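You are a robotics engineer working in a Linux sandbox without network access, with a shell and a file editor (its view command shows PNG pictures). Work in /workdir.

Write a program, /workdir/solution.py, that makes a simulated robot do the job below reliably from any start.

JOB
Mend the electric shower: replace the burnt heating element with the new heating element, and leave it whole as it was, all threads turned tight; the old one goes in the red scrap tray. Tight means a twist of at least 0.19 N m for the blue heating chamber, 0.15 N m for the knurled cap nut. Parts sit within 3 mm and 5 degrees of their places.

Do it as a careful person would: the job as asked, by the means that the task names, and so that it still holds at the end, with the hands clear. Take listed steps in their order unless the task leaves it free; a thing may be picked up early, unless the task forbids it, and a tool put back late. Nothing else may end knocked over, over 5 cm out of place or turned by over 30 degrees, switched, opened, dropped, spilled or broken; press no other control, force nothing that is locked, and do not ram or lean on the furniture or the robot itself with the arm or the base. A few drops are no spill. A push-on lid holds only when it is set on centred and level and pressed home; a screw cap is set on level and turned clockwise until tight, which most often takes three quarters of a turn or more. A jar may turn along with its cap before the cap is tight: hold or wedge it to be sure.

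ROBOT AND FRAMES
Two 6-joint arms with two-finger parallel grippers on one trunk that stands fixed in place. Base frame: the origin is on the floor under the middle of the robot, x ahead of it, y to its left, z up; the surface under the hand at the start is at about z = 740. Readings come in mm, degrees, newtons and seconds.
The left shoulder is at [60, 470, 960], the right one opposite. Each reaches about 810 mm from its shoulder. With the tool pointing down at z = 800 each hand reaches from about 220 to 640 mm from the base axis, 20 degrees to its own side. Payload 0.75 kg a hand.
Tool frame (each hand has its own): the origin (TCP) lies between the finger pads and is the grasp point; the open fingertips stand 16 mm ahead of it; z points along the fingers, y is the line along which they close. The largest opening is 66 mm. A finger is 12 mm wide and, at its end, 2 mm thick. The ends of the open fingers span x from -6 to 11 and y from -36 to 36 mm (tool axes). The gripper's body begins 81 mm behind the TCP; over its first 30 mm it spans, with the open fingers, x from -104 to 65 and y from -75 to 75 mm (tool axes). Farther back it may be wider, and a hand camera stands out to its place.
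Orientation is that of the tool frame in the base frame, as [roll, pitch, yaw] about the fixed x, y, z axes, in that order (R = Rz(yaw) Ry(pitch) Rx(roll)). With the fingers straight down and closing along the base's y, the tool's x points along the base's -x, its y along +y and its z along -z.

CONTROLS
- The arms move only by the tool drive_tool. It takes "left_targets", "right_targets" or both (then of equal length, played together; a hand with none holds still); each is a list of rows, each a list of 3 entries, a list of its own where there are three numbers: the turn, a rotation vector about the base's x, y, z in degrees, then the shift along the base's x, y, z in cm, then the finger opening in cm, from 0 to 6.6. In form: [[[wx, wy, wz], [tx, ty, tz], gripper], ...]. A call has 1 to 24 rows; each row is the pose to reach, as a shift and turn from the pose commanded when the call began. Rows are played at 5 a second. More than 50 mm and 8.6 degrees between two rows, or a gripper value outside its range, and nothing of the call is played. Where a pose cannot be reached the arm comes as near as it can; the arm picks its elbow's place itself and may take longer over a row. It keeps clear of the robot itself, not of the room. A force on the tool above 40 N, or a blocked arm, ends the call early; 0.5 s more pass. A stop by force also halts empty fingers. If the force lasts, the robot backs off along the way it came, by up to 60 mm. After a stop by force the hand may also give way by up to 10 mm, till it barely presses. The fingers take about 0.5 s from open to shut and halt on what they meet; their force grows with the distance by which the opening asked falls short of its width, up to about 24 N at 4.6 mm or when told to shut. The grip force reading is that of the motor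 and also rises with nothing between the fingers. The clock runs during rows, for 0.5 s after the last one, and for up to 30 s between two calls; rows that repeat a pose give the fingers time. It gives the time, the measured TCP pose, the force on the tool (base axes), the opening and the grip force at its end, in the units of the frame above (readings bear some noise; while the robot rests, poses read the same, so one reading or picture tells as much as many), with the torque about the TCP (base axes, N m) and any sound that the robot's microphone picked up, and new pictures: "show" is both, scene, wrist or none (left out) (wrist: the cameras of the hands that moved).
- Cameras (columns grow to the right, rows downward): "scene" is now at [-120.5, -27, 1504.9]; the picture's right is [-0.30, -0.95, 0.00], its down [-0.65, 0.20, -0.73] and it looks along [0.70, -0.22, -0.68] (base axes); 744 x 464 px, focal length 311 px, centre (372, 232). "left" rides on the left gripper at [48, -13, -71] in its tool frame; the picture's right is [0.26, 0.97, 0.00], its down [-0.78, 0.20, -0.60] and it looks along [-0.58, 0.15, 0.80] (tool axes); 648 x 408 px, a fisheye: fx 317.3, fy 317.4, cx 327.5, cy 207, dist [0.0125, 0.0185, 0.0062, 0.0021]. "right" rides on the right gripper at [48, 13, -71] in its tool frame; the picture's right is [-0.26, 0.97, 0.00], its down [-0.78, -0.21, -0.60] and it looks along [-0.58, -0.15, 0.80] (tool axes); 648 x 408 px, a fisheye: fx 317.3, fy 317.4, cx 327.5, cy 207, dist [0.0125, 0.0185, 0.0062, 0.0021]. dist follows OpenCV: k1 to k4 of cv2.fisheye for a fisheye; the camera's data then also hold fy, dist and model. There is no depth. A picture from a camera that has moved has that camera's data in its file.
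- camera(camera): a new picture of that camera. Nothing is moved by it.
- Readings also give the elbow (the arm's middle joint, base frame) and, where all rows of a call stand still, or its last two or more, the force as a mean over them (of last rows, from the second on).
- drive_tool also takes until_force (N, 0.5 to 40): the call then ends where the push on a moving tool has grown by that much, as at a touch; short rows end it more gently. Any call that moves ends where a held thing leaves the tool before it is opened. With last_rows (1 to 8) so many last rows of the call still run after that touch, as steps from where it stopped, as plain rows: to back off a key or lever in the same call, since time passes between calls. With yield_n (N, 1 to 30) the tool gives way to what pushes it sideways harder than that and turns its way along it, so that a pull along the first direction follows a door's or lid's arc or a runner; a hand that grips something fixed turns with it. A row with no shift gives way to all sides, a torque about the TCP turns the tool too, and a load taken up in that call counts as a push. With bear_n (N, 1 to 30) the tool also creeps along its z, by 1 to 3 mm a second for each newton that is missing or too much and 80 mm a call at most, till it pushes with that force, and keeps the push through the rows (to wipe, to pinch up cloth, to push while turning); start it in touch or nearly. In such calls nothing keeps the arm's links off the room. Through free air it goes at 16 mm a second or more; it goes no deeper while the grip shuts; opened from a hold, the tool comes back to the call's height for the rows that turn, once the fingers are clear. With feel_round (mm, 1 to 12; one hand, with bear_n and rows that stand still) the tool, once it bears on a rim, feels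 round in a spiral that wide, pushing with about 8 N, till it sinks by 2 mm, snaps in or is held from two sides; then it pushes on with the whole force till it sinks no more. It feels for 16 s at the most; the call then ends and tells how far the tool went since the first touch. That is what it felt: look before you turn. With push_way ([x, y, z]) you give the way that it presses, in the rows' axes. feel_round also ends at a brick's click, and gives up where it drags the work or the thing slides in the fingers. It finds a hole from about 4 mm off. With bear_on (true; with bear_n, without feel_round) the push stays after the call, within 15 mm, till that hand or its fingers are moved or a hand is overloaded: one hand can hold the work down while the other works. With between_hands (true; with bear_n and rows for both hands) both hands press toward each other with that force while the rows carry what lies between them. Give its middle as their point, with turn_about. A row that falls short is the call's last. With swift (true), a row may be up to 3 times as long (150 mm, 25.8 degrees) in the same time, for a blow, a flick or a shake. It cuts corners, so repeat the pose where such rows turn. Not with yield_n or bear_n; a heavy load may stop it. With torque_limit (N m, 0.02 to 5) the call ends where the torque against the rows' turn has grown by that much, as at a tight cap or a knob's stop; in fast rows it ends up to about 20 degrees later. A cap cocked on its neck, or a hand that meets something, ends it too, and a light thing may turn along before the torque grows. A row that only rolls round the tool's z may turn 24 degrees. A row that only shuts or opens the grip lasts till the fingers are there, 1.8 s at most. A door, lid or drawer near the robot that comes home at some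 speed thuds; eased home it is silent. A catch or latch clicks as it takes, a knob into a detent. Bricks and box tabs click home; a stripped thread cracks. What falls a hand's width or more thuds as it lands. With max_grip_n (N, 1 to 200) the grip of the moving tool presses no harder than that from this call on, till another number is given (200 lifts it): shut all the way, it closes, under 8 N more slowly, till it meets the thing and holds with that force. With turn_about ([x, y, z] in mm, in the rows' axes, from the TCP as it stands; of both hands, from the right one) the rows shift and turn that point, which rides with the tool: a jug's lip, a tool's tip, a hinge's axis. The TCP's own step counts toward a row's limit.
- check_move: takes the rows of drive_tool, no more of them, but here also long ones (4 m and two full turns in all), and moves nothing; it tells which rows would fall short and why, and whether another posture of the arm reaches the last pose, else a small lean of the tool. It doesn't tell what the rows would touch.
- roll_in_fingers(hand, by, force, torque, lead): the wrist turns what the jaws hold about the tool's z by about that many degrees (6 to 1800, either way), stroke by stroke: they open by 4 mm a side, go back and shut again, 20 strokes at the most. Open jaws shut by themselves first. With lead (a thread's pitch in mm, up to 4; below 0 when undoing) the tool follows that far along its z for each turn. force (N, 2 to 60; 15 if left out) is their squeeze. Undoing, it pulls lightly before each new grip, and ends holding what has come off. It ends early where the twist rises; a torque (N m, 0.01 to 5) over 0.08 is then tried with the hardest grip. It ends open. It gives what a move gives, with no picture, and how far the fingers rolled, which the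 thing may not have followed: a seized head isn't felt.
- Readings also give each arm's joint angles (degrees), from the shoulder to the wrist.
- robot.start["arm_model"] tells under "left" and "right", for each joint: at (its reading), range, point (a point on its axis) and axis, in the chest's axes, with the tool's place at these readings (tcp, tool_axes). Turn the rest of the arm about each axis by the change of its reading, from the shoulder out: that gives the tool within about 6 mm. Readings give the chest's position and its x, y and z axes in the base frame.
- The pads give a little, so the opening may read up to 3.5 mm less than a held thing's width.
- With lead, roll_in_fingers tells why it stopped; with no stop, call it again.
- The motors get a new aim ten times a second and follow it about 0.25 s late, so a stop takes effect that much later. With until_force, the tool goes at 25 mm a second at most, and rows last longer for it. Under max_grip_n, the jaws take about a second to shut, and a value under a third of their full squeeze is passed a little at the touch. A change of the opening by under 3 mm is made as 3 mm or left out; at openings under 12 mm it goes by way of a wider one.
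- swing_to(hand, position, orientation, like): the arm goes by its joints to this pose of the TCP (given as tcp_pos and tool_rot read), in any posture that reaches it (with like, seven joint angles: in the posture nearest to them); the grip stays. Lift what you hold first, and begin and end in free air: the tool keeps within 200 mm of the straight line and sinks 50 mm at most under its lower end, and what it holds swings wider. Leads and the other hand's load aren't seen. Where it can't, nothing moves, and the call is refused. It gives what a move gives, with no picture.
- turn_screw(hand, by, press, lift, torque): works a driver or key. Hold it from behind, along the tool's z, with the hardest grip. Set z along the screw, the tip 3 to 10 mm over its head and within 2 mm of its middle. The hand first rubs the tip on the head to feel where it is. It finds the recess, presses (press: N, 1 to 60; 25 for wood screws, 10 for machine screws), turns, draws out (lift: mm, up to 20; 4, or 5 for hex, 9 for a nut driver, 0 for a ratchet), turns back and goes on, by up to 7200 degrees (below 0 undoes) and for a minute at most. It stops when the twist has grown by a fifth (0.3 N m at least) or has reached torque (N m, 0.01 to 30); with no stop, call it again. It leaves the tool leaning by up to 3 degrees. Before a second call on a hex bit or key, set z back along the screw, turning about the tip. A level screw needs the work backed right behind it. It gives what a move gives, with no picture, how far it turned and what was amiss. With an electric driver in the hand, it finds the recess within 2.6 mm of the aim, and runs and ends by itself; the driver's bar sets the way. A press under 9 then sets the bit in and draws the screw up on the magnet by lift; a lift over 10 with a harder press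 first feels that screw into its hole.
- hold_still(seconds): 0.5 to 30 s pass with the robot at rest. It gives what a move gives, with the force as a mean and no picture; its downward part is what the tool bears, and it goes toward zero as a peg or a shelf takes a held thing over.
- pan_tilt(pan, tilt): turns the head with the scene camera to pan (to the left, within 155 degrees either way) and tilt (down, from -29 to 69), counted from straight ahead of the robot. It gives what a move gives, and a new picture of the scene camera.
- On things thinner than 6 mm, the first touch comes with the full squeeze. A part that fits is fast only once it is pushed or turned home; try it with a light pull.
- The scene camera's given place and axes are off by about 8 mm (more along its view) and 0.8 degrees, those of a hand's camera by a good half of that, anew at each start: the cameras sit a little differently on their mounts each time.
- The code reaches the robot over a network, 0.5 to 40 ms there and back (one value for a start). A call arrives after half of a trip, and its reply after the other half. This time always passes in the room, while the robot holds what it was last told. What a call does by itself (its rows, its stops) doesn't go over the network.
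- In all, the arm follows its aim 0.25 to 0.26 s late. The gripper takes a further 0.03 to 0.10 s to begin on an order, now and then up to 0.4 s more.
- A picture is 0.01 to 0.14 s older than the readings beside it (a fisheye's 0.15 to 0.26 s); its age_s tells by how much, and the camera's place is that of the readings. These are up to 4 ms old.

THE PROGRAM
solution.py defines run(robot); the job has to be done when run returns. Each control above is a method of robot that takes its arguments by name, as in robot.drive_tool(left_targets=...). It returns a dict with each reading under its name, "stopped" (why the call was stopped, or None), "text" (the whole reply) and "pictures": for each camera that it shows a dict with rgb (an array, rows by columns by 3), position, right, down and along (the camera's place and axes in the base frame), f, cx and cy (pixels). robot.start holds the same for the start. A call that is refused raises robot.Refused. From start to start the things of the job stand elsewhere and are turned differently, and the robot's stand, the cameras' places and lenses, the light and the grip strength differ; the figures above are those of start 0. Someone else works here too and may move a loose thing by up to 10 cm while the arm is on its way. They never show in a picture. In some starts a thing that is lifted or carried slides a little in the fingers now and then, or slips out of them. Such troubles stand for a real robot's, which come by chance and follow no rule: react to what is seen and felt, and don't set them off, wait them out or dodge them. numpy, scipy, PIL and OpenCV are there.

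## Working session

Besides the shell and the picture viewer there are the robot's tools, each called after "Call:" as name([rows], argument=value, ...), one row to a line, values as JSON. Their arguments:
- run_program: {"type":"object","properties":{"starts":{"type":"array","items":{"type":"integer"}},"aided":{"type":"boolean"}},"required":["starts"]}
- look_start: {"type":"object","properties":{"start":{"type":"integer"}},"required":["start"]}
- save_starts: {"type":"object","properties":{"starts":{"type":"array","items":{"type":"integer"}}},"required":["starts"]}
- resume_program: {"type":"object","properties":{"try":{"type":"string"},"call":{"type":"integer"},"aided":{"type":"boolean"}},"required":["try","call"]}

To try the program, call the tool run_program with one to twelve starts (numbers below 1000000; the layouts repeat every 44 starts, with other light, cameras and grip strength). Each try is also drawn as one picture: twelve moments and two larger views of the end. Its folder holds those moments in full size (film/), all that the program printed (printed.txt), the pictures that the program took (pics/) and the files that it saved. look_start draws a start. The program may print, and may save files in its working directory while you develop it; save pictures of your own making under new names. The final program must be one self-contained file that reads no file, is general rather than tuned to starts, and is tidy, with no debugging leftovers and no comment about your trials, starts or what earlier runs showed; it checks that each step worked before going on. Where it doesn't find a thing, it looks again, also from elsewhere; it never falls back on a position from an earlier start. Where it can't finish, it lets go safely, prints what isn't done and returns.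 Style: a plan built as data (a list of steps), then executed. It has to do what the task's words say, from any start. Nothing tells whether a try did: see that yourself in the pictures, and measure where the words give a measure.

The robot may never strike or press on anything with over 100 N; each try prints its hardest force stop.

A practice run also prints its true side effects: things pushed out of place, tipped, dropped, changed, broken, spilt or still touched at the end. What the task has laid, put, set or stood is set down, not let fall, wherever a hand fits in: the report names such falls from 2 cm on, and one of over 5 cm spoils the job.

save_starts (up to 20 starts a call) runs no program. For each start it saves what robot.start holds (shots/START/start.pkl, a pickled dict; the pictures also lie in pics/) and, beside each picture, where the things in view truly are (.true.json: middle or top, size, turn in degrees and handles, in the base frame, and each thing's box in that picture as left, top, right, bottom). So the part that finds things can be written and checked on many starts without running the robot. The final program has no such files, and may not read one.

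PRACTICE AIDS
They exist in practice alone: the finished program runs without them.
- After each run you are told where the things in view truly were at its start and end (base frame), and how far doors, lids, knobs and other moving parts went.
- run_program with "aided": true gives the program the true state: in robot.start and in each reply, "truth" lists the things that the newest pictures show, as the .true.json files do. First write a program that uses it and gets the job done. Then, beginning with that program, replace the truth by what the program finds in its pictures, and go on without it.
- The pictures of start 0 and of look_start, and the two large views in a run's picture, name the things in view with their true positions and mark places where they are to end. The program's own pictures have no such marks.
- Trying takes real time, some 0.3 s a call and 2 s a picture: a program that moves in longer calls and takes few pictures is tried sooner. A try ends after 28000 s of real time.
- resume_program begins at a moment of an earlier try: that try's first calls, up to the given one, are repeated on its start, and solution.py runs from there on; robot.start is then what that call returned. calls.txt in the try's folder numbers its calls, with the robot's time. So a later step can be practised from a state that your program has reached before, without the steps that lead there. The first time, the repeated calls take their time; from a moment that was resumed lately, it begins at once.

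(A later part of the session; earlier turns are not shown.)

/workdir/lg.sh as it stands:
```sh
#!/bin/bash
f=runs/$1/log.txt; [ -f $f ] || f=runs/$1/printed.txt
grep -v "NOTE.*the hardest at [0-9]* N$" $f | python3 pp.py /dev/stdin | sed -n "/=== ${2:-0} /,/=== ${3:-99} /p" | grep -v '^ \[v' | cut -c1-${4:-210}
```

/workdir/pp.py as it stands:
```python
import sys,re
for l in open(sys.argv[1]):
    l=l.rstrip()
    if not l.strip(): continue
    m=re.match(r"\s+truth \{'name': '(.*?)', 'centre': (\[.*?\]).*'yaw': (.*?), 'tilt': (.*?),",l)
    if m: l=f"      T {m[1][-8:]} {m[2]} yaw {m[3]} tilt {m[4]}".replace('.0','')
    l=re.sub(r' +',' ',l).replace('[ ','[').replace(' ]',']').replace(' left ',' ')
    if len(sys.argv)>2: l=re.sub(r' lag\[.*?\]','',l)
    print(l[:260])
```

```bash
cd /workdir && ./lg.sh 021_start6 2 5 200 | head -150
```

```text
=== 2 match the right arm to the left: call 31 t=None cpu=3
done: match the right arm to the left
=== 3 stand the new element ready: call 31 t=None cpu=3
tray 0.87 [414. 102.] 85.0
patches [(array([288., 52.]), -0.13, array([-0.13, -0.14, -0.13])), (array([540., 218.]), 0.18, array([-0.01, -0.01, 0.03])), (array([364., 442.]), 0.24, array([-0.05, -0.05, -0.01]))]
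 sight new element [(0.72, 0.02), (0.68, 0.02), (0.53, -0.11), (0.5, -0.11), (0.46, 0.02)] p[293.48 64.54 748.91] z[-0.71 -0.7 0.02] yaw-45.6
 choose new element 56.0 ('left', 25, 'p[275.98 47.4 756.73] z[-0. 0. -1.] yaw-135.6', 36.0)
 sight new element [(0.7, 0.02), (0.7, 0.02), (0.68, 0.02)] p[293.05 64.36 749.64] z[-0.71 -0.7 0.02] yaw-45.4
 gripped t=62.4 p[274.58 48.6 756.17] tilt[-0.34 -0.12] F[1.1 -2.9 1.2] T[0.01 0.01 0.] w16.6
 T grey spray plate [269.0, 262.0, 840.0] yaw -45.0 tilt 0
 T new heating element [274.0, 47.0, 749.0] yaw -46.0 tilt 89
 T knurled cap nut [269.0, 262.0, 868.0] yaw -45.0 tilt 0
 T red scrap tray [402.0, 97.0, 752.0] yaw -3.0 tilt 0
 sight new element [(0.47, 0.05)] p[342.47 -46.08 775.18] z[0.49 0.87 0.05] yaw150.7
 hold changed by [-0.61 -1.96 -1.01 1.52 -0.79 0.62]
 set down [355.59 -20.92 756.22] True t=77.2 p[355.45 -19.96 756.4] tilt[-0.63 -1.25] F[-1.6 4.4 6.7] T[0.17 0.07 -0.04] w16.6
 T new heating element [351.0, -27.0, 750.0] yaw 149.0 tilt 91
 choose new element 24.3 ('left', 0, 'p[364.56 -4.51 757.32] z[-0.33 -0.57 -0.75] yaw60.0', 38.0)
 sight new element [(0.63, 0.02), (0.52, 0.02), (0.37, 0.02)] p[341.75 -43.99 748.89] z[0.49 0.87 0.02] yaw150.5
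 gripped t=92.2 p[366.2 -7.04 758.96] tilt[-18.3 -33.2] F[-0.7 0.7 -0.3] T[0. -0.01 0.04] w16.6
 T new heating element [352.0, -30.0, 750.0] yaw 150.0 tilt 91
 sight new element [(0.7, 1.0)] p[318.27 135.21 772.36] z[-0.01 0.02 1.] yaw-179.8
 hold changed by [0.37 -0.36 0.13 -0.65 -0.6 0.34]
 set down [318.04 129.65 784.16] True t=104.4 p[317.93 129.48 784.51] tilt[0.09 42.46] F[-3.8 4.5 8.] T[0.08 -0.02 0.02] w16.6
 T new heating element [316.0, 134.0, 763.0] yaw 170.0 tilt 2
done: stand the new element ready
=== 4 take off the cap nut: call 77 t=107.4 cpu=10
 pulled 3.3 t=129.2 p[267.85 266.27 879.36] tilt[-0.49 0.66] F[8. -8.1 -29.6] T[-0.11 -0.17 0.] w33.8
 T new heating element [316.0, 133.0, 763.0] yaw 170.0 tilt 0
 T knurled cap nut [269.0, 262.0, 869.0] yaw -80.0 tilt 0
 NOTE 141.7 stopped in row 4 (left hand): the force on the tool passed its limit at 46 N (the readings are from after the stop); the commanded pose is now the measured one
 pulled 0.6 t=141.7 p[268.44 265.71 880.67] tilt[-0.23 0.29] F[3.5 -1.2 -1.4] T[0.04 0.02 0.] w34.7 stopped in row 4 (left hand): the force on the tool passed i
 T knurled cap nut [269.0, 262.0, 870.0] yaw -118.0 tilt 0
 NOTE 154.5 stopped in row 4 (left hand): the force on the tool passed its limit at 51 N (the readings are from after the stop); the commanded pose is now the measured one
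 pulled 0.3 t=154.5 p[268.58 265.13 881.9] tilt[0.25 -0.09] F[2.8 -1.5 -2.2] T[0. 0.07 -0.02] w34.8 stopped in row 4 (left hand): the force on the tool passed i
 T knurled cap nut [269.0, 262.0, 872.0] yaw -160.0 tilt 0
 NOTE 167.8 stopped in row 4 (left hand): the force on the tool passed its limit at 42 N (the readings are from after the stop); the commanded pose is now the measured one
 pulled 0.7 t=167.8 p[268.52 264.68 883.22] tilt[0.38 0.11] F[2.6 -1.8 -2.3] T[-0.04 0.17 -0.06] w33.8 stopped in row 4 (left hand): the force on the tool passed i
 T knurled cap nut [269.0, 262.0, 873.0] yaw 160.0 tilt 0
 NOTE 181.5 stopped in row 4 (left hand): the force on the tool passed its limit at 45 N (the readings are from after the stop); the commanded pose is now the measured one
 pulled 0.8 t=181.5 p[268.28 266.01 884.47] tilt[0.11 0.03] F[2.9 -1.7 -5.] T[0.02 0.06 0.01] w34.7 stopped in row 4 (left hand): the force on the tool passed i
 T knurled cap nut [269.0, 262.0, 874.0] yaw 121.0 tilt 0
 NOTE 194.9 stopped in row 4 (left hand): the force on the tool passed its limit at 44 N (the readings are from after the stop); the commanded pose is now the measured one
 pulled 4.2 t=194.9 p[267.89 267. 888.78] tilt[-0.12 0.47] F[-1.6 3.4 5.] T[0.06 0.18 -0.01] w34.7 stopped in row 4 (left hand): the force on the tool passed i
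 T knurled cap nut [269.0, 262.0, 876.0] yaw 78.0 tilt 0
 NOTE 196.3 stopped in row 6 (left hand): the held thing the tool; the commanded pose is now the measured one
trouble (take off the cap nut): the cap nut slipped from the fingers
tray 0.87 [414. 102.] 85.0
patches [(array([644., -376.]), 1.45, array([-0.14, -0.23, -0.35])), (array([644., -378.]), 1.47, array([-0.14, -0.23, -0.35])), (array([528., 660.]), 1.48, array([-0.04, -0.15, -0.36]))]
 sight cap nut [(0.39, 0.03), (0.34, 0.03), (0.31, 1.0), (0.29, -0.0), (0.27, -0.02)] p[653.22 -402.32 758.28] z[0.71 0.71 0.03] yaw45.1
 sight cap nut [(0.4, 0.18), (0.4, -0.18), (0.33, 0.08), (0.29, 0.08), (0.27, -0.08)] p[664.67 -397.9 751.32] z[-0.71 -0.68 0.18] yaw-134.2
 sight cap nut [(0.67, 0.17), (0.67, 0.16), (0.22, 0.0), (0.17, 1.0), (0.17, -0.01)] p[662.97 -396.02 754.71] z[-0.72 -0.68 0.17] yaw-136.3
 choose cap nut inf None
trouble (take off the cap nut): no hand can get at the cap nut
tray 0.87 [414. 102.] 85.0
patches [(array([644., -378.]), 0.1, array([-0.15, -0.25, -0.37])), (array([644., -380.]), 0.11, array([-0.15, -0.25, -0.37])), (array([642., -380.]), 0.13, array([-0.15, -0.25, -0.37]))]
 sight cap nut [(0.45, 0.08), (0.36, -0.04), (0.27, -0.04), (0.24, 1.0), (0.13, 0.01)] p[657.26 -399.73 755.07] z[0.77 0.64 0.08] yaw39.6
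 sight cap nut [(0.47, 0.17), (0.44, 0.17), (0.43, 0.18), (0.42, -0.18), (0.41, -0.17)] p[664.55 -397.45 753.61] z[-0.72 -0.68 0.17] yaw-140.4
 sight cap nut [(0.64, 0.01), (0.6, -0.01), (0.57, 0.01), (0.57, -0.02), (0.25, 1.0)] p[659.03 -398.19 755.1] z[0.73 0.69 0.01] yaw42.7
 choose cap nut inf None
trouble (take off the cap nut): no hand can get at the cap nut
tray 0.87 [414. 102.] 85.0
patches [(array([860., -596.]), 1.28, array([-0.64, -0.7 , -0.79])), (array([860., -598.]), 1.29, array([-0.64, -0.7 , -0.79])), (array([858., -594.]), 1.3, array([-0.64, -0.7 , -0.79]))]
 sight cap nut [(0.48, -0.04), (0.45, 0.01), (0.45, -0.04), (0.36, 0.02), (0.3, 1.0)] p[836.28 -551.91 759.77] z[-0.7 -0.71 -0.04] yaw46.1
 sight cap nut [(0.39, 0.89), (0.38, 0.14), (0.32, 0.06), (0.31, 0.91), (0.3, 0.08)] p[851.19 -625.99 759.46] z[0.3 -0.35 0.89] yaw-60.2
 sight cap nut [(0.52, -0.04), (0.51, 0.04), (0.49, 0.04), (0.47, -0.05), (0.39, 1.0)] p[838.67 -555.4 759.52] z[-0.7 -0.71 -0.04] yaw46.2
 sight cap nut [(0.48, 0.79), (0.46, 0.73), (0.43, 0.9), (0.41, 0.73), (0.4, 0.73)] p[873.32 -584.23 733.76] z[-0.5 0.35 0.79] yaw140.1
 sight cap nut [(0.53, 0.04), (0.51, 0.06), (0.47, -0.03), (0.44, -0.05), (0.25, 1.0)] p[823.81 -562.61 758.12] z[0.7 0.72 0.04] yaw45.2
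 sight cap nut [(0.41, 0.72), (0.4, 0.71), (0.4, -0.13), (0.4, 0.72), (0.39, 0.92)] p[843.05 -593.51 735.85] z[0.48 0.51 0.72] yaw60.4
 sight cap nut [(0.68, 0.97), (0.68, 1.0), (0.65, 0.97), (0.65, 0.98), (0.61, 0.99)] p[270.44 263.74 867.25] z[-0.17 0.15 0.97] yaw139.7
 choose cap nut 7.8 ('left', 0, 'p[267.18 266.7 886.25] z[0.17 -0.15 -0.97] yaw139.7', 54)
 sight cap nut [(0.59, 0.97)] p[269.21 263.99 867.27] z[-0.17 0.15 0.97] yaw140.2
 gripped t=355.9 p[266.46 267.22 886.8] tilt[9.41 -8.7] F[2.3 -0.9 0.1] T[-0.08 -0.11 -0.03] w34.8
 T knurled cap nut [269.0, 262.0, 876.0] yaw 85.0 tilt 0
 NOTE 357.5 stopped in row 6 (left hand): the held thing the tool; the commanded pose is now the measured one
trouble (take off the cap nut): the cap nut slipped from the fingers
tray 0.87 [414. 102.] 85.0
patches [(array([528., 662.]), 1.47, array([-0.05, -0.16, -0.36])), (array([862., -596.]), 2.81, array([-0.64, -0.7 , -0.79])), (array([860., -596.]), 2.82, array([-0.64, -0.7 , -0.79]))]
 sight cap nut [(0.64, 0.14), (0.44, -0.04), (0.44, 1.0), (0.39, -0.03), (0.35, 0.03)] p[824.47 -563.93 756.5] z[0.7 0.71 0.14] yaw45.6
 choose cap nut inf None
trouble (take off the cap nut): no hand can get at the cap nut
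not done: take off the cap nut; take off the spray plate; take off the heating chamber; see how the burnt element sits; put the burnt element in the scrap tray; plug in the new element; screw on the h
```

```bash
cd /workdir; ls; wc -l src/*; cat mk.sh; cat src/a_geom.py src/b_arm.py
```

```text
e1.py
e2.py
e3.py
ed.py
ex2.py
ex3.py
inj.py
lg.sh
m.png
m0.png
m1.png
m2.png
mk.sh
old
pics
pp.py
runs
shots
solution.py
src
start0
t1.py
t2.py
t3.py
t5.py
t6.py
t7.py
t_scene.py
tools.py
tr.sh
  157 src/a_geom.py
  305 src/b_arm.py
   84 src/c_plate.py
  150 src/d_shapes.py
   73 src/dbg.py
  211 src/e_bench.py
  190 src/f_parts.py
  412 src/g_hands.py
  383 src/h_job.py
 1965 total
#!/bin/bash
# mk.sh [state file to resume from]
cat src/[a-z]_*.py src/dbg.py > solution.py
[ -n "$1" ] && echo "RESUME = '/workdir/$1'" >> solution.py
python3 -c "import ast;ast.parse(open('solution.py').read())"
from collections import namedtuple
from functools import cached_property, lru_cache
from itertools import product

import cv2
import numpy as np
from numpy.linalg import inv, norm
from scipy import ndimage
from scipy.optimize import least_squares
from scipy.spatial import cKDTree
from scipy.spatial.transform import Rotation

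UP = np.array([0.0, 0.0, 1.0])
DOWN = np.diag([-1.0, 1.0, -1.0])


class Trouble(Exception):
    """A step did not work."""


# ---------------------------------------------------------------- geometry (mm, degrees)

def turn(vector):
    return Rotation.from_rotvec(np.array(vector, float), degrees=True).as_matrix()


def turn_of(matrix):
    return Rotation.from_matrix(matrix).as_rotvec(degrees=True)


def rot_y(angle):
    c, s = np.cos(np.radians(angle)), np.sin(np.radians(angle))
    return np.array([[c, 0, s], [0, 1.0, 0], [-s, 0, c]])


def rot_z(angle):
    c, s = np.cos(np.radians(angle)), np.sin(np.radians(angle))
    return np.array([[c, -s, 0], [s, c, 0], [0, 0, 1.0]])


def frame(rotation=np.eye(3), place=(0, 0, 0)):
    pose = np.eye(4)
    pose[:3, :3], pose[:3, 3] = rotation, place
    return pose


def frame_of(six):
    return frame(turn(six[3:6]), six[:3])


def six_of(pose):
    return np.r_[pose[:3, 3], turn_of(pose[:3, :3])]


def carry(pose, points):
    return np.asarray(points, float) @ pose[:3, :3].T + pose[:3, 3]


def shifted(pose, shift):
    return frame(pose[:3, :3], pose[:3, 3] + shift)


def raised(pose, height):
    return shifted(pose, height * UP)


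def gap(pose, goal):
    """Shift and turn from one pose to another, in base axes."""
    return np.r_[goal[:3, 3] - pose[:3, 3], turn_of(goal[:3, :3] @ pose[:3, :3].T)]


def heading(vector):
    return np.degrees(np.arctan2(vector[1], vector[0]))


def wrap(angle, period=360.0):
    return (angle + period / 2) % period - period / 2


def unit(vector):
    return np.asarray(vector, float) / norm(vector)


def level(angle):
    return rot_z(angle)[:, 0]


def aim(place, yaw, lean=0.0, roll=0.0):
    """Tool pose at a place: pointing down, leaning toward a heading, rolled about its own axis."""
    return frame(rot_z(yaw) @ rot_y(-lean) @ rot_z(roll) @ DOWN, place)


def slope(pose):
    """Angle between a pose's z and the vertical line."""
    return np.degrees(np.arccos(min(1.0, abs(pose[2, 2]))))


# ---------------------------------------------------------------- pictures

class View:
    """A picture with its lens and the best known pose of its camera."""

    def __init__(self, picture, pose=None):
        self.rgb = picture["rgb"]
        self.focal = np.array([picture["f"], picture.get("fy", picture["f"])])
        self.centre = np.array([picture["cx"], picture["cy"]])
        self.dist = picture.get("dist")
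        u, _, v = np.linalg.svd(np.c_[picture["right"], picture["down"], picture["along"]])
        self.given = frame(u @ v, picture["position"])
        self.pose = self.given if pose is None else pose
        self.arm = self.joints = self.tool = self.width = None

    @cached_property
    def tones(self):
        return cv2.GaussianBlur(np.log(self.rgb.astype(np.float32) + 25), (0, 0), 0.8)

    def bend(self, angle):
        k, square = self.dist, angle * angle
        return angle * (1 + square * (k[0] + square * (k[1] + square * (k[2] + square * k[3]))))

    def pixels(self, points, pose=None):
        pose = self.pose if pose is None else pose
        local = (np.asarray(points, float) - pose[:3, 3]) @ pose[:3, :3]
        if self.dist is None:
            return local[..., :2] / np.maximum(local[..., 2:], 1.0) * self.focal + self.centre
        side = np.hypot(local[..., 0], local[..., 1]) + 1e-9
        scale = self.bend(np.arctan2(side, local[..., 2])) / side
        return local[..., :2] * scale[..., None] * self.focal + self.centre

    def rays(self, pixels):
        flat = (np.asarray(pixels, float) - self.centre) / self.focal
        side = norm(flat, axis=-1, keepdims=True) + 1e-9
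        if self.dist is None:
            angle = np.arctan(side)
        else:
            angles = np.linspace(0, 1.6, 801)
            angle = np.interp(side, self.bend(angles), angles)
        return np.concatenate([flat / side * np.sin(angle), np.cos(angle)], -1) @ self.pose[:3, :3].T

    def on_plane(self, pixels, plane):
        """Where the rays of some pixels meet the xy plane of a pose, in its axes."""
        rays, eye = self.rays(pixels) @ plane[:3, :3], carry(inv(plane), self.pose[:3, 3])
        return (eye - rays * eye[2] / np.minimum(rays[..., 2:], -1e-3))[..., :2]

    def shows(self, pixels, margin=2):
        rows, columns = self.rgb.shape[:2]
        return ((pixels >= margin) & (pixels <= np.array([columns, rows]) - 1 - margin)).all(-1)


def sample(image, pixels):
    """Image values at an array of pixel places."""
    flat = np.asarray(pixels, np.float32).reshape(-1, 2)
    padded = np.resize(np.clip(flat, -9, 9999), (-(-len(flat) // 1024), 1024, 2))
    values = cv2.remap(image, padded, None, cv2.INTER_LINEAR, borderMode=cv2.BORDER_REPLICATE)
    return values.reshape((-1,) + image.shape[2:])[:len(flat)].reshape(np.shape(pixels)[:-1] + image.shape[2:])


# ---------------------------------------------------------------- arms

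SIDE = {"left": -1, "right": 1}
UPPER_ARM, FOREARM, HAND = np.array([60.0, 0.0, 300.0]), 300.0, 199.7
REACH = 599.0
JOINT_LOW = np.array([-170, -100, 14, -170, -100, -168.0])
JOINT_HIGH = np.array([170, 67, 170, 170, 121, 168.0])
# Friction leaves a joint at its command plus one of these, by the way it last moved.
LAG_RISING = np.array([-0.12, 0.30, -0.05, -0.15, -0.15, -0.22])
LAG_FALLING = np.array([0.17, 2.00, 0.70, 0.22, 0.30, 0.18])
LAG_AT_EASE = (LAG_RISING + LAG_FALLING) / 2
STIFFNESS = 7.0  # N m per degree, at shoulder and elbow
OPEN = 66.0
FINGER_END = 16.0


def shoulder(hand):
    return np.array([60.0, -470.0 * SIDE[hand], 960.0])


def forward(hand, joints, jacobian=False):
    """Tool pose at these joint angles; on request also its change per degree of each joint."""
    side, base = SIDE[hand], shoulder(hand)
    waist = rot_z(side * joints[0])
    upper = waist @ rot_y(joints[1])
    fore = upper @ rot_y(joints[2])
    rolled = fore @ rot_z(side * joints[3])
    bent = rolled @ rot_y(joints[4])
    elbow = base + upper @ UPPER_ARM
    wrist = elbow + fore[:, 2] * FOREARM
    pose = frame(bent @ rot_z(side * joints[5]), wrist + bent[:, 2] * HAND)
    if not jacobian:
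        return pose
    axes = np.array([side * UP, waist[:, 1], waist[:, 1], side * fore[:, 2], rolled[:, 1], side * bent[:, 2]])
    levers = pose[:3, 3] - np.array([base, base, elbow, wrist, wrist, wrist])
    return pose, np.vstack([np.radians(np.cross(axes, levers)).T, axes.T])


def inverse(hand, pose, near=None):
    """Joint angles for a tool pose (elbow up, wrist unflipped), or None if it is out of reach."""
    side = SIDE[hand]
    wrist = pose[:3, 3] - pose[:3, 2] * HAND - shoulder(hand)
    span, upper = norm(wrist), norm(UPPER_ARM)
    if not 150 < span < upper + FOREARM - 0.5:
        return None
    crook = np.degrees(np.arctan2(UPPER_ARM[0], UPPER_ARM[2]))
    at_shoulder = np.degrees(np.arccos((upper ** 2 + span ** 2 - FOREARM ** 2) / (2 * upper * span)))
    at_elbow = np.degrees(np.arccos((span ** 2 - upper ** 2 - FOREARM ** 2) / (2 * upper * FOREARM)))
    lift, bend = np.degrees(np.arccos(wrist[2] / span)) - at_shoulder - crook, at_elbow + crook
    rest = (rot_z(heading(wrist)) @ rot_y(lift + bend)).T @ pose[:3, :3]
    joints = np.array([side * heading(wrist), lift, bend, side * heading(rest[:, 2]),
                       np.degrees(np.arccos(np.clip(rest[2, 2], -1, 1))),
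                       side * np.degrees(np.arctan2(rest[2, 1], -rest[2, 0]))])
    return joints if near is None else near + wrap(joints - near)


def strain(joints):
    """How awkward a posture is; infinite at full stretch, near a joint's end or with a straight wrist."""
    roll, bend, spin = np.abs(joints[3:])
    if joints[2] < 31 or roll > 110 or not 20 < bend < 116 or spin > 163:
        return np.inf
    near_end = max(0, 37 - joints[2]) + max(0, bend - 108) + 0.5 * max(0, roll - 95)
    return near_end + 0.3 * max(0, 55 - joints[2]) + 0.3 * max(0, 50 - bend) + 0.05 * roll + 0.02 * spin


def finger_section(back):
    """Least x, greatest x and thickness of a finger (tool axes) this far from its end."""
    return -3 - 0.13 * back, 8 + 0.23 * back, 2 + 0.38 * back


@lru_cache
def hand_points(opening):
    """Points on the hand (tool frame), each with the room that it needs; the finger ends come first."""
    points = []
    for back in (0, 8, 16, 28, 42, 58, 76, 97):
        low, high, thick = finger_section(back)
        points += [(x, side * (opening / 2 + y), FINGER_END - back, 1.5 + back / 40)
                   for x in (low, high) for y in (0, thick) for side in (-1, 1)]
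    points += [(x, y, z, 4) for x in (-25, 25) for y in range(-75, 76, 25) for z in (-81, -111)]
    points += [(x, y, z, 4) for x, z in ((64, -60), (40, -75), (65, -100), (-65, -83), (-104, -83), (-104, -130))
               for y in (-24, 0, 24)]
    return np.array(points + [(0, 0, -140, 40), (0, 0, -HAND, 45)], float)


class Arm:
    """One arm: its readings, its calibration, and moves that make up for joint friction."""

    def __init__(self, robot, hand):
        self.robot, self.hand = robot, hand
        self.offsets, self.stand, self.calibrated = np.zeros(6), np.eye(4), False
        self.snapped = False
        self.take(robot.start)
        self.given_mount = inv(forward(hand, self.joints)) @ View(robot.start["pictures"][hand]).given
        self.mount = self.given_mount
        self.command = self.joints - LAG_AT_EASE
        self.opening, self.load = OPEN, None

    def take(self, reply):
        """Keep a reply's readings; the tool pose refines the coarsely rounded joint angles."""
        self.stopped, self.text = reply["stopped"], reply["text"]
        self.snapped |= "snap" in self.text
        self.reply = reply  # DEBUG
        read = lambda name: np.array(reply[f"{self.hand}_{name}"], float)
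        joints = np.delete(read("joint angles"), 2)
        pose, jacobian = forward(self.hand, joints, True)
        tool = frame(Rotation.from_euler("xyz", read("tool_rot"), degrees=True).as_matrix(), read("tcp_pos"))
        weights = np.repeat([0.4, 0.7], 3)
        self.joints = joints + np.linalg.lstsq(np.vstack([jacobian * weights[:, None], np.eye(6)]),
                                               np.r_[gap(pose, tool) * weights, np.zeros(6)], rcond=None)[0]
        self.force, self.torque, self.width = read("force"), read("ft_torque"), float(read("grip_width"))

    def pose_at(self, joints):
        return self.stand @ forward(self.hand, joints + self.offsets)

    @property
    def pose(self):
        return self.pose_at(self.joints)

    @property
    def shoulder(self):
        return carry(self.stand, shoulder(self.hand))

    def solve(self, pose, near=None):
        """Joint readings at which the tool truly has this pose, or None."""
        joints = inverse(self.hand, inv(self.stand) @ pose, None if near is None else near + self.offsets)
        if joints is None:
            return None
        joints = joints - self.offsets
        return joints if (joints > JOINT_LOW).all() and (joints < JOINT_HIGH).all() else None

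    def facing(self, place, roll=0.0, lean=0.0):
        """Tool pose at a place, leaning outward and rolled as seen from the shoulder."""
        return aim(place, heading(place - self.shoulder), lean, roll)

    def wound(self, place, angle):
        """Tool pose at a place, pointing down, with the last joint at this reading."""
        return self.facing(place, -SIDE[self.hand] * (angle + self.offsets[5]))

    def within_reach(self, pose):
        """The pose, drawn in toward the shoulder as far as it must be."""
        wrist = pose[:3, 3] - pose[:3, 2] * HAND - self.shoulder
        excess = norm(wrist[:2]) - np.sqrt(REACH ** 2 - wrist[2] ** 2)
        return shifted(pose, -max(0.0, excess) * level(heading(wrist)))

    def body(self, joints, opening):
        """Points on hand and forearm (base frame), and the room that each needs."""
        tool, points = self.pose_at(joints), hand_points(opening)
        wrist = carry(tool, points[-1, :3])
        forearm = rot_z(SIDE[self.hand] * joints[0]) @ rot_y(joints[1] + joints[2])[:, 2]
        return (np.vstack([carry(tool, points[:, :3]), wrist - np.outer([60, 120, 180], forearm)]),
                np.r_[points[:, 3], 35, 35, 35])

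    def play(self, commands, opening=None, **options):
        """Send commanded joint angles as rows."""
        if opening is not None:
            self.opening = float(np.clip(opening, 0, OPEN))
        for first in range(0, len(commands), 24):
            part, start = commands[first:first + 24], forward(self.hand, self.command)
            steps = [gap(start, forward(self.hand, joints)) for joints in part]
            rows = [[step[3:].tolist(), (step[:3] / 10).tolist(), self.opening / 10] for step in steps]
            self.take(self.robot.drive_tool(**{f"{self.hand}_targets": rows}, **options))
            self.command = part[-1].copy()
            if self.stopped or "bear_n" in options:
                self.command = self.joints - (0 if "measured one" in self.text else LAG_AT_EASE)
            trace(self, len(part), options)  # DEBUG
            if self.stopped:
                break

    def with_slack(self, path):
        """Commands under which the joints follow a path in spite of their friction."""
        commands, last, command = [], self.joints, self.command
        for joints in path:
            moves = np.abs(joints - last) > 0.04
            command = np.where(moves, joints - np.where(joints > last, LAG_RISING, LAG_FALLING), command)
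            last = np.where(moves, joints, last)
            commands.append(command)
        return commands

    def paced(self, commands, step=45.0, swing=8.0):
        """The same commands with rows put in between wherever a step is too long."""
        rows, last = [], self.command
        for command in commands:
            change = gap(forward(self.hand, last), forward(self.hand, command))
            count = int(max(norm(change[:3]) / step, norm(change[3:]) / swing)) + 1
            rows += [last + (command - last) * (i + 1) / count for i in range(count)]
            last = command
        return rows

    def line(self, goal, step):
        """Joint angles that take the tool along the straight line to a goal."""
        start, end, path = self.pose[:3, 3], self.solve(goal), []
        if end is not None:
            count = int(max(norm(goal[:3, 3] - start) / step, np.abs(end - self.joints).max() / 7.5)) + 1
            for share in np.arange(1, count + 1) / count:
                joints = self.joints + (end - self.joints) * share
                path.append(self.solve(frame(self.pose_at(joints)[:3, :3], start + (goal[:3, 3] - start) * share), joints))
        if end is None or any(joints is None for joints in path):
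            raise Trouble(f"the {self.hand} arm cannot reach {goal[:3, 3].round()}")
        return path

    def upward(self, joints, height):
        """Joint angles that raise the tool from a posture to a height, as straight as reach allows."""
        pose, path = self.pose_at(joints), [joints]
        rise = height - pose[2, 3]
        for lift in np.linspace(0, rise, int(rise / 25) + 2)[1:] if rise > 1 else ():
            higher = self.solve(self.within_reach(raised(pose, lift)), path[-1])
            if higher is None or higher[4] < 15:
                break
            path.append(higher)
        return path

    def tucked(self, joints):
        """A posture high up near the shoulder, with the waist and the last joint as in the given one."""
        return self.solve(self.wound(self.shoulder + 270 * level(SIDE[self.hand] * joints[0]) + 100 * UP, joints[5]), joints)

    def across(self, start, end):
        """Joint angles in even steps after one posture, up to another."""
        count = int(max(norm(self.pose_at(end)[:3, 3] - self.pose_at(start)[:3, 3]) / 32,
                        np.abs(end - start).max() / 7)) + 1
        return list(np.linspace(start, end, count + 1))[1:]

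    def follow(self, path, free=True, **options):
        """Run along joint angles. In free air, learn where each joint now stands in its slack."""
        before = self.joints
        rows = self.paced(self.with_slack(path))
        self.play(rows + rows[-1:], **options)
        if free and not self.stopped:
            last = path[-1] - ([before] + path)[max(0, len(path) - 3)]
            lag = np.clip(self.joints - self.command, LAG_RISING, LAG_FALLING)
            moved = (np.abs(self.joints - before) > 0.08) & (np.abs(last) > 0.04)
            self.command = self.joints - np.where(moved, np.where(last > 0, LAG_RISING, LAG_FALLING), lag)

    def move(self, goal, step=35.0, **options):
        self.follow(self.line(goal, step), **options)

    def settle(self, goal, sideways=0.9, upright=1.5, tries=6):
        """Correct the pose until the tool stands at the goal; the last sideways bit is the wrist's."""
        for _ in range(tries):
            miss = gap(self.pose, goal)
            if abs(miss[2]) > upright or norm(miss[:2]) > 2.5 or norm(miss[3:]) > 0.9:
                self.move(goal)
            elif norm(miss[:2]) > sideways:
                jacobian = forward(self.hand, self.joints + self.offsets, True)[1]
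                nudge = np.linalg.lstsq(jacobian[np.ix_([0, 1, 5], [3, 4, 5])], miss[[0, 1, 5]], rcond=0.02)[0]
                self.follow([self.joints + np.r_[0, 0, 0, nudge]])
            else:
                break

    def relax(self):
        """Bring the commands to the middle of the joints' slack, so that nothing creeps or presses."""
        self.play(self.paced([self.joints - LAG_AT_EASE]))

    def lower(self, goal, over, under):
        """Go down in short stages, from `over` a pose to `under` it; tells whether something stopped the tool."""
        for height in np.linspace(over - 3.5, -under, int((over + under - 4) // 5.5) + 2):
            before = self.pose[2, 3]
            self.follow(self.line(raised(goal, height), 3), free=False)
            short, stuck = self.pose[2, 3] - goal[2, 3] - height, self.pose[2, 3] > before - 1
            if self.stopped or short > 1.8 and self.force[2] > 4.5 or short > 3 and stuck:
                return True
        return False

    def lean_on(self, force):
        """Change of the commands that presses the tool straight down with this force."""
        levers = np.degrees(forward(self.hand, self.joints, True)[1][2]) / 1000
        return -force * levers / STIFFNESS * [0, 1, 1, 0, 0, 0]

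    def bear(self, force):
        """Press straight down on what the tool touches."""
        self.play([np.where([0, 1, 0, 0, 0, 0], self.joints - LAG_RISING, self.command) + self.lean_on(0.6 * force)])
        for _ in range(5):
            if self.stopped or self.force[2] > force - 2:
                break
            self.play([self.command + self.lean_on(min(force - self.force[2], 10))])

    def roll(self, angle, step=22.0, sink=0.0, **options):
        """Turn the last joint to a reading, while the command sinks by some millimetres."""
        sinking = np.array([0, -sink / forward(self.hand, self.joints, True)[1][2, 1], 0, 0, 0, 0])
        change = np.r_[sinking[:5], angle - self.command[5]]
        count = int(abs(change[5]) / step) + 1
        self.play([self.command + change * (i + 1) / count for i in range(count)], **options)

    def grip(self, opening):
        """Set the fingers with the arm at ease; gives the width that they stop at."""
        for _ in range(3):
            if opening == self.opening and not self.stopped:
                break
            if np.abs(self.joints - LAG_AT_EASE - self.command).max() > 1.3:
                self.relax()
            self.play([self.joints - LAG_AT_EASE] * 2, opening)
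        return self.width

    def look(self):
        """A picture from the hand, taken at rest."""
        for _ in range(3):
            before = self.pose
            self.play([self.command])
            if norm(gap(before, self.pose)[:3]) < 0.7:
                break
        view = View(self.robot.camera(camera=self.hand)["pictures"][self.hand], self.pose @ self.mount)
        view.arm, view.joints, view.tool, view.width = self, self.joints, self.pose, self.width
        keep(view, self)  # DEBUG
        return view
```

```bash
cd /workdir; cat src/c_plate.py src/d_shapes.py
```

```text
# ---------------------------------------------------------------- the spray plate's holes

BENCH = 740.0
RINGS = ((29.0, 18), (37.0, 24), (45.0, 30))
HOLES = np.array([[radius * np.sin(a), radius * np.cos(a), (45 - radius) * 0.023]
                  for radius, count in RINGS for a in np.arange(count) * 2 * np.pi / count])
HOLES_HIGH = 845.0


def dark_dots(rgb):
    """Middles of small dark spots on a light ground."""
    grey = cv2.GaussianBlur(rgb.astype(np.float32).mean(2), (0, 0), 0.8)
    ground = cv2.morphologyEx(grey, cv2.MORPH_CLOSE, cv2.getStructuringElement(cv2.MORPH_ELLIPSE, (11, 11)))
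    depth = (ground - grey) / np.maximum(ground, 30)
    labels, _ = ndimage.label(depth > 0.07)
    dots = []
    for number, box in enumerate(ndimage.find_objects(labels), 1):
        spot = labels[box] == number
        if max(spot.shape) > 12 or spot.sum() < max(3, 0.5 * spot.size):
            continue
        weight = (depth[box] - 0.07) * spot
        if weight.max() > 0.04 and ground[box].mean() > 90:
            row, column = ndimage.center_of_mass(weight)
            dots.append((box[1].start + column, box[0].start + row))
    return np.array(dots).reshape(-1, 2)


def find_plate(view, dots, guess, reach):
    """Pose of the plate's holes (turn known up to 60 degrees) within reach of a guessed one, or None."""
    flat = view.on_plane(dots, guess)
    half = int(reach) + 56
    inside = (np.abs(flat) < half - 1).all(1)
    dots, flat = dots[inside], flat[inside]
    if len(dots) < 20:
        return None
    votes = np.zeros((2 * half + 1,) * 2, np.float32)
    np.add.at(votes, tuple(np.round(flat + half).astype(int).T), 1)
    radii = np.hypot(*np.mgrid[-56:57, -56:57])
    middles = []
    for scale in (0.88, 0.92, 0.96, 1.0, 1.04, 1.08, 1.12):
        rings = sum(np.exp(-((radii - radius * scale) / 1.4) ** 2) for radius, _ in RINGS)
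        score = cv2.filter2D(votes, -1, (rings - 0.3 * (radii < 54 * scale)).astype(np.float32),
                             borderType=cv2.BORDER_CONSTANT)
        middles.append((score.max(), scale, np.array(np.unravel_index(score.argmax(), score.shape)) - half))
    tree, eye = cKDTree(HOLES[:, :2]), view.pose[:3, 3]
    for _, scale, middle in sorted(middles, key=lambda found: -found[0])[:3]:
        local = (flat - middle) / scale
        angle = max(np.arange(-30, 30), key=lambda a: np.exp(-(tree.query(local @ rot_z(a)[:2, :2])[0] / 2) ** 2).sum())
        distance, index = tree.query(local @ rot_z(angle)[:2, :2])
        good = distance < 2.8
        pose = frame(guess[:3, :3] @ rot_z(angle), eye + (carry(guess, np.r_[middle, 0]) - eye) / scale)
        for limit in (4.0, 2.5, 1.2, 0.8):
            if good.sum() < 18:
                break
            misfit = lambda six: (view.pixels(carry(pose @ frame_of(six), HOLES[index[good]])) - dots[good]).ravel()
            pose = pose @ frame_of(least_squares(misfit, np.zeros(6), loss="soft_l1", f_scale=limit / 3).x)
            distance, index = cKDTree(view.pixels(carry(pose, HOLES))).query(dots)
            good = distance < limit
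        if good.sum() >= 24 and np.median(distance[good]) < 0.35:
            return pose
    return None


def calibrate(arm, sightings, resting):
    """Fit joint offsets and camera mount to (view, the holes in the camera's frame) pairs.

    The holes' height and slope are those of `resting`; gives their fitted pose."""
    spread = (0.3, 0.3, 0.3, 0.15, 0.15, 0.1)

    def holes(values):
        return frame(rot_z(values[14]) @ resting[:3, :3], resting[:3, 3] + np.r_[values[12:14], 0])

    def misfit(values):
        mount = frame_of(values[6:12]) @ arm.given_mount
        misses = [gap(holes(values), forward(arm.hand, view.joints + values[:6]) @ mount @ seen) / spread
                  for view, seen in sightings]
        return np.r_[np.ravel(misses), values[:6] / [0.5, 0.5, 0.5, 3, 2, 2], values[6:9] / 6, values[9:12] / 0.5]

    fit = least_squares(misfit, np.zeros(15), loss="soft_l1", f_scale=2.0)
    arm.offsets, arm.mount, arm.calibrated = fit.x[:6], frame_of(fit.x[6:12]) @ arm.given_mount, True
    print("cal", arm.hand, fit.x, np.abs(fit.fun[:-12]).reshape(-1, 6).max(0), len(sightings))  # DEBUG
    return holes(fit.x)


# ---------------------------------------------------------------- shapes and their outlines

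# A shape is a stack of layers over its foot: (radius or half length, half width or 0 if round, from, to).
BASE = ((75.0, 75.0, 0.0, 14.0), (53.0, 0, 14.0, 34.0), (59.5, 0, 40.0, 80.0))
HOLLOW = ((50.0, 0, 36.0, 200.0), (52.5, 0, 64.0, 200.0))
SOCKET = ((21.0, 0, 40.0, 57.0),)
ELEMENT = ((14.1, 8.1, 0.0, 11.0), (7.0, 0, 11.0, 35.0), (8.9, 0, 35.0, 46.0))
CHAMBER = ((27.6, 0, 0.0, 53.0), (4.8, 0, 53.0, 80.3))
PLATE = ((60.0, 0, 0.0, 18.0), (47.0, 0, 18.0, 25.0), (21.8, 0, 25.0, 37.0))
NUT = ((18.0, 0, 0.0, 19.0),)
NUT_RIM = ((16.1, 0, 17.0, 17.0),)
NUT_BAND = ((4.8, 0, 0.0, 0.0), (17.6, 0, 0.0, 15.5))
TRAY = ((60.0, 42.5, 0.0, 24.0),)
TRAY_RIM = ((59.5, 42.0, 24.0, 24.0),)
TRAY_HOLLOW = ((56.0, 38.5, -50.0, 200.0),)
TRAY_FLOOR = 4.0


def distance_to(shape, points):
    """Lower bound of the distance from points (in its frame) to a shape; below 0 inside."""
    x, y, z = np.moveaxis(points, -1, 0)
    round_ = np.hypot(x, y)
    return np.min([np.maximum(np.maximum(np.abs(x) - a, np.abs(y) - b) if b else round_ - a,
                              np.maximum(low - z, z - high)) for a, b, low, high in shape], axis=0)


def rims(shape, count=12):
    """Points round both ends of each layer of a shape."""
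    angles = (np.arange(count) + 0.5) * 2 * np.pi / count
    circle = np.c_[np.cos(angles), np.sin(angles)]
    square = np.clip(1.5 * circle, -1, 1)
    return np.array([np.c_[square * [a, b] if b else circle * a, np.full(count, height)]
                     for a, b, low, high in shape for height in (low, high)]).reshape(-1, 3)


def within_fingers(points, width):
    x, y, back = points[..., 0], np.abs(points[..., 1]) - width / 2, FINGER_END + 1 - points[..., 2]
    low, high, thick = finger_section(back)
    return (back > 0) & (y > 0.5) & (y < thick + 1) & (x > low - 1) & (x < high + 2)


def outline(shape, view, pose, spacing=1.3):
    """Points and directions (in the part's frame) of the edges that a view shows of a part."""
    eye = carry(inv(pose), view.pose[:3, 3])
    points, ways = [], []

    def add_line(start, end):
        count = max(2, int(norm(np.subtract(end, start)) / spacing))
        points.append(np.linspace(start, end, count + 2)[1:-1])
        ways.append(np.tile(unit(np.subtract(end, start)), (count, 1)))

    for a, b, low, high in shape:
        if b:
            corners = [(a, b), (-a, b), (-a, -b), (a, -b)]
            for corner, following in zip(corners, corners[1:] + corners[:1]):
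                for height in {low, high}:
                    add_line((*corner, height), (*following, height))
        else:
            angles = np.linspace(0, 2 * np.pi, int(min(6.5 * a / spacing, 90)), endpoint=False)
            for height in {low, high}:
                points.append(np.c_[a * np.cos(angles), a * np.sin(angles), np.full(len(angles), height)])
                ways.append(np.c_[-np.sin(angles), np.cos(angles), 0 * angles])
            spread = np.degrees(np.arccos(min(1.0, a / max(norm(eye[:2]), 1e-6))))
            corners = [a * level(heading(eye) + side * spread)[:2] for side in (-1, 1) if spread]
        for corner in corners if high > low else ():
            add_line((*corner, low), (*corner, high))
    points, ways = np.concatenate(points), np.concatenate(ways)
    sight = (eye - points) / norm(eye - points, axis=1, keepdims=True)
    along = points[:, None] + sight[:, None] * np.geomspace(0.5, 140, 40)[:, None]
    hidden = (distance_to(shape, along) < -0.08).any(1)
    if view.tool is not None:
        lengths = np.linspace(20, 112, 36)[:, None]
        along = eye - sight[:, None] * np.minimum(lengths, norm(eye - points, axis=1)[:, None, None])
        hidden |= within_fingers(carry(inv(view.tool) @ pose, along), view.width).any(1)
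    shown = ~hidden & view.shows(view.pixels(carry(pose, points)), 6)
    return points[shown], ways[shown]


def drawn(view, pose, points, ways):
    """Pixels of edge points, and the direction across the edge at each."""
    pixels = view.pixels(carry(pose, points))
    along = view.pixels(carry(pose, points + 0.3 * ways)) - pixels
    return pixels, along[:, ::-1] * [1, -1] / (norm(along, axis=1, keepdims=True) + 1e-9)


def search_outline(view, shape, guesses, reach, step=1.5):
    """Slide each guessed pose over its level to where its outline lies best on edges; the best come first."""
    blur = max(0.3, 0.6 * step * view.focal[0] / norm(guesses[0][:3, 3] - view.pose[:3, 3]))
    smooth = cv2.GaussianBlur(view.tones, (0, 0), blur)
    by_row, by_column = (2.5 * np.hypot(blur, 0.8) * change for change in np.gradient(smooth, axis=(0, 1)))
    steps = np.arange(-reach, reach + 0.01, step)
    shifts = np.array([(x, y, 0) for x in steps for y in steps if np.hypot(x, y) <= reach + step / 2])
    results = []
    for pose in guesses:
        points, ways = outline(shape, view, pose, 2 * step)
        if len(points) < 10:
            continue
        across = drawn(view, pose, points, ways)[1].astype(np.float32)[:, :, None]
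        pixels = view.pixels(carry(pose, points) + shifts[:, None])
        right, down = sample(by_column, pixels), sample(by_row, pixels)
        crossing = norm(right * across[:, 0] + down * across[:, 1], axis=-1)
        running = norm(down * across[:, 0] - right * across[:, 1], axis=-1)
        score = (np.sqrt(np.clip(crossing - running, 0, 0.6)) * view.shows(pixels)).mean(1)
        results.append((score.max(), shifted(pose, shifts[score.argmax()])))
    return [pose for _, pose in sorted(results, key=lambda result: -result[0])]


def edges_near(view, pixels, across, reach):
    """The likeliest edge within reach of each pixel, seen across the expected one, and how clear it is."""
    steps = np.arange(-reach, reach + 0.01, 0.25)
    places = pixels[:, None] + across[:, None] * steps[:, None]
    change = sample(view.tones, places + 0.6 * across[:, None]) - sample(view.tones, places - 0.6 * across[:, None])
    strength = norm(change, axis=-1)
    peaks = strength * (strength == ndimage.maximum_filter1d(strength, 5, axis=1))
    peaks[:, [0, -1]] = 0
    best = np.arange(len(pixels)), (np.sqrt(peaks) * np.exp(-(steps / reach) ** 2)).argmax(1)
    return places[best], np.minimum(peaks[best] / 0.12, 1)


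def fit_outline(views, shape, pose, play, reaches=(7, 4, 2.5, 2)):
    """Move a part's pose, by about `play` along and about each base axis, onto the edges of some pictures.

    Gives the share of the outline that lies on an edge, and the pose."""
    middle, six = carry(pose, [0, 0, shape[-1][3] * 0.7]), np.zeros(6)
    play = np.maximum(play, 1e-3)

    def moved(values):
        return frame(turn(values[3:]) @ pose[:3, :3], middle + values[:3] + turn(values[3:]) @ (pose[:3, 3] - middle))

    def misses(values):
        now = moved(values)
        return np.concatenate([((view.pixels(carry(now, points)) - found) * across).sum(1)
                               for view, points, across, found, _ in matches])

    def misfit(scaled):
        miss = misses(scaled * play)
        return np.r_[weight * miss / np.sqrt(1 + (miss / (0.3 * reach)) ** 2), 2 * scaled]

    for reach in reaches:
        matches = []
        for view in views:
            points, ways = outline(shape, view, moved(six))
            if len(points) < 20:
                return 0.0, pose
            pixels, across = drawn(view, moved(six), points, ways)
            matches.append((view, points, across, *edges_near(view, pixels, across, reach)))
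        weight = np.concatenate([match[-1] for match in matches])
        six = least_squares(misfit, six / play, max_nfev=15).x * play
    return float(np.mean((np.abs(misses(six)) < 1.0) & (weight > 0.3))), moved(six)
```

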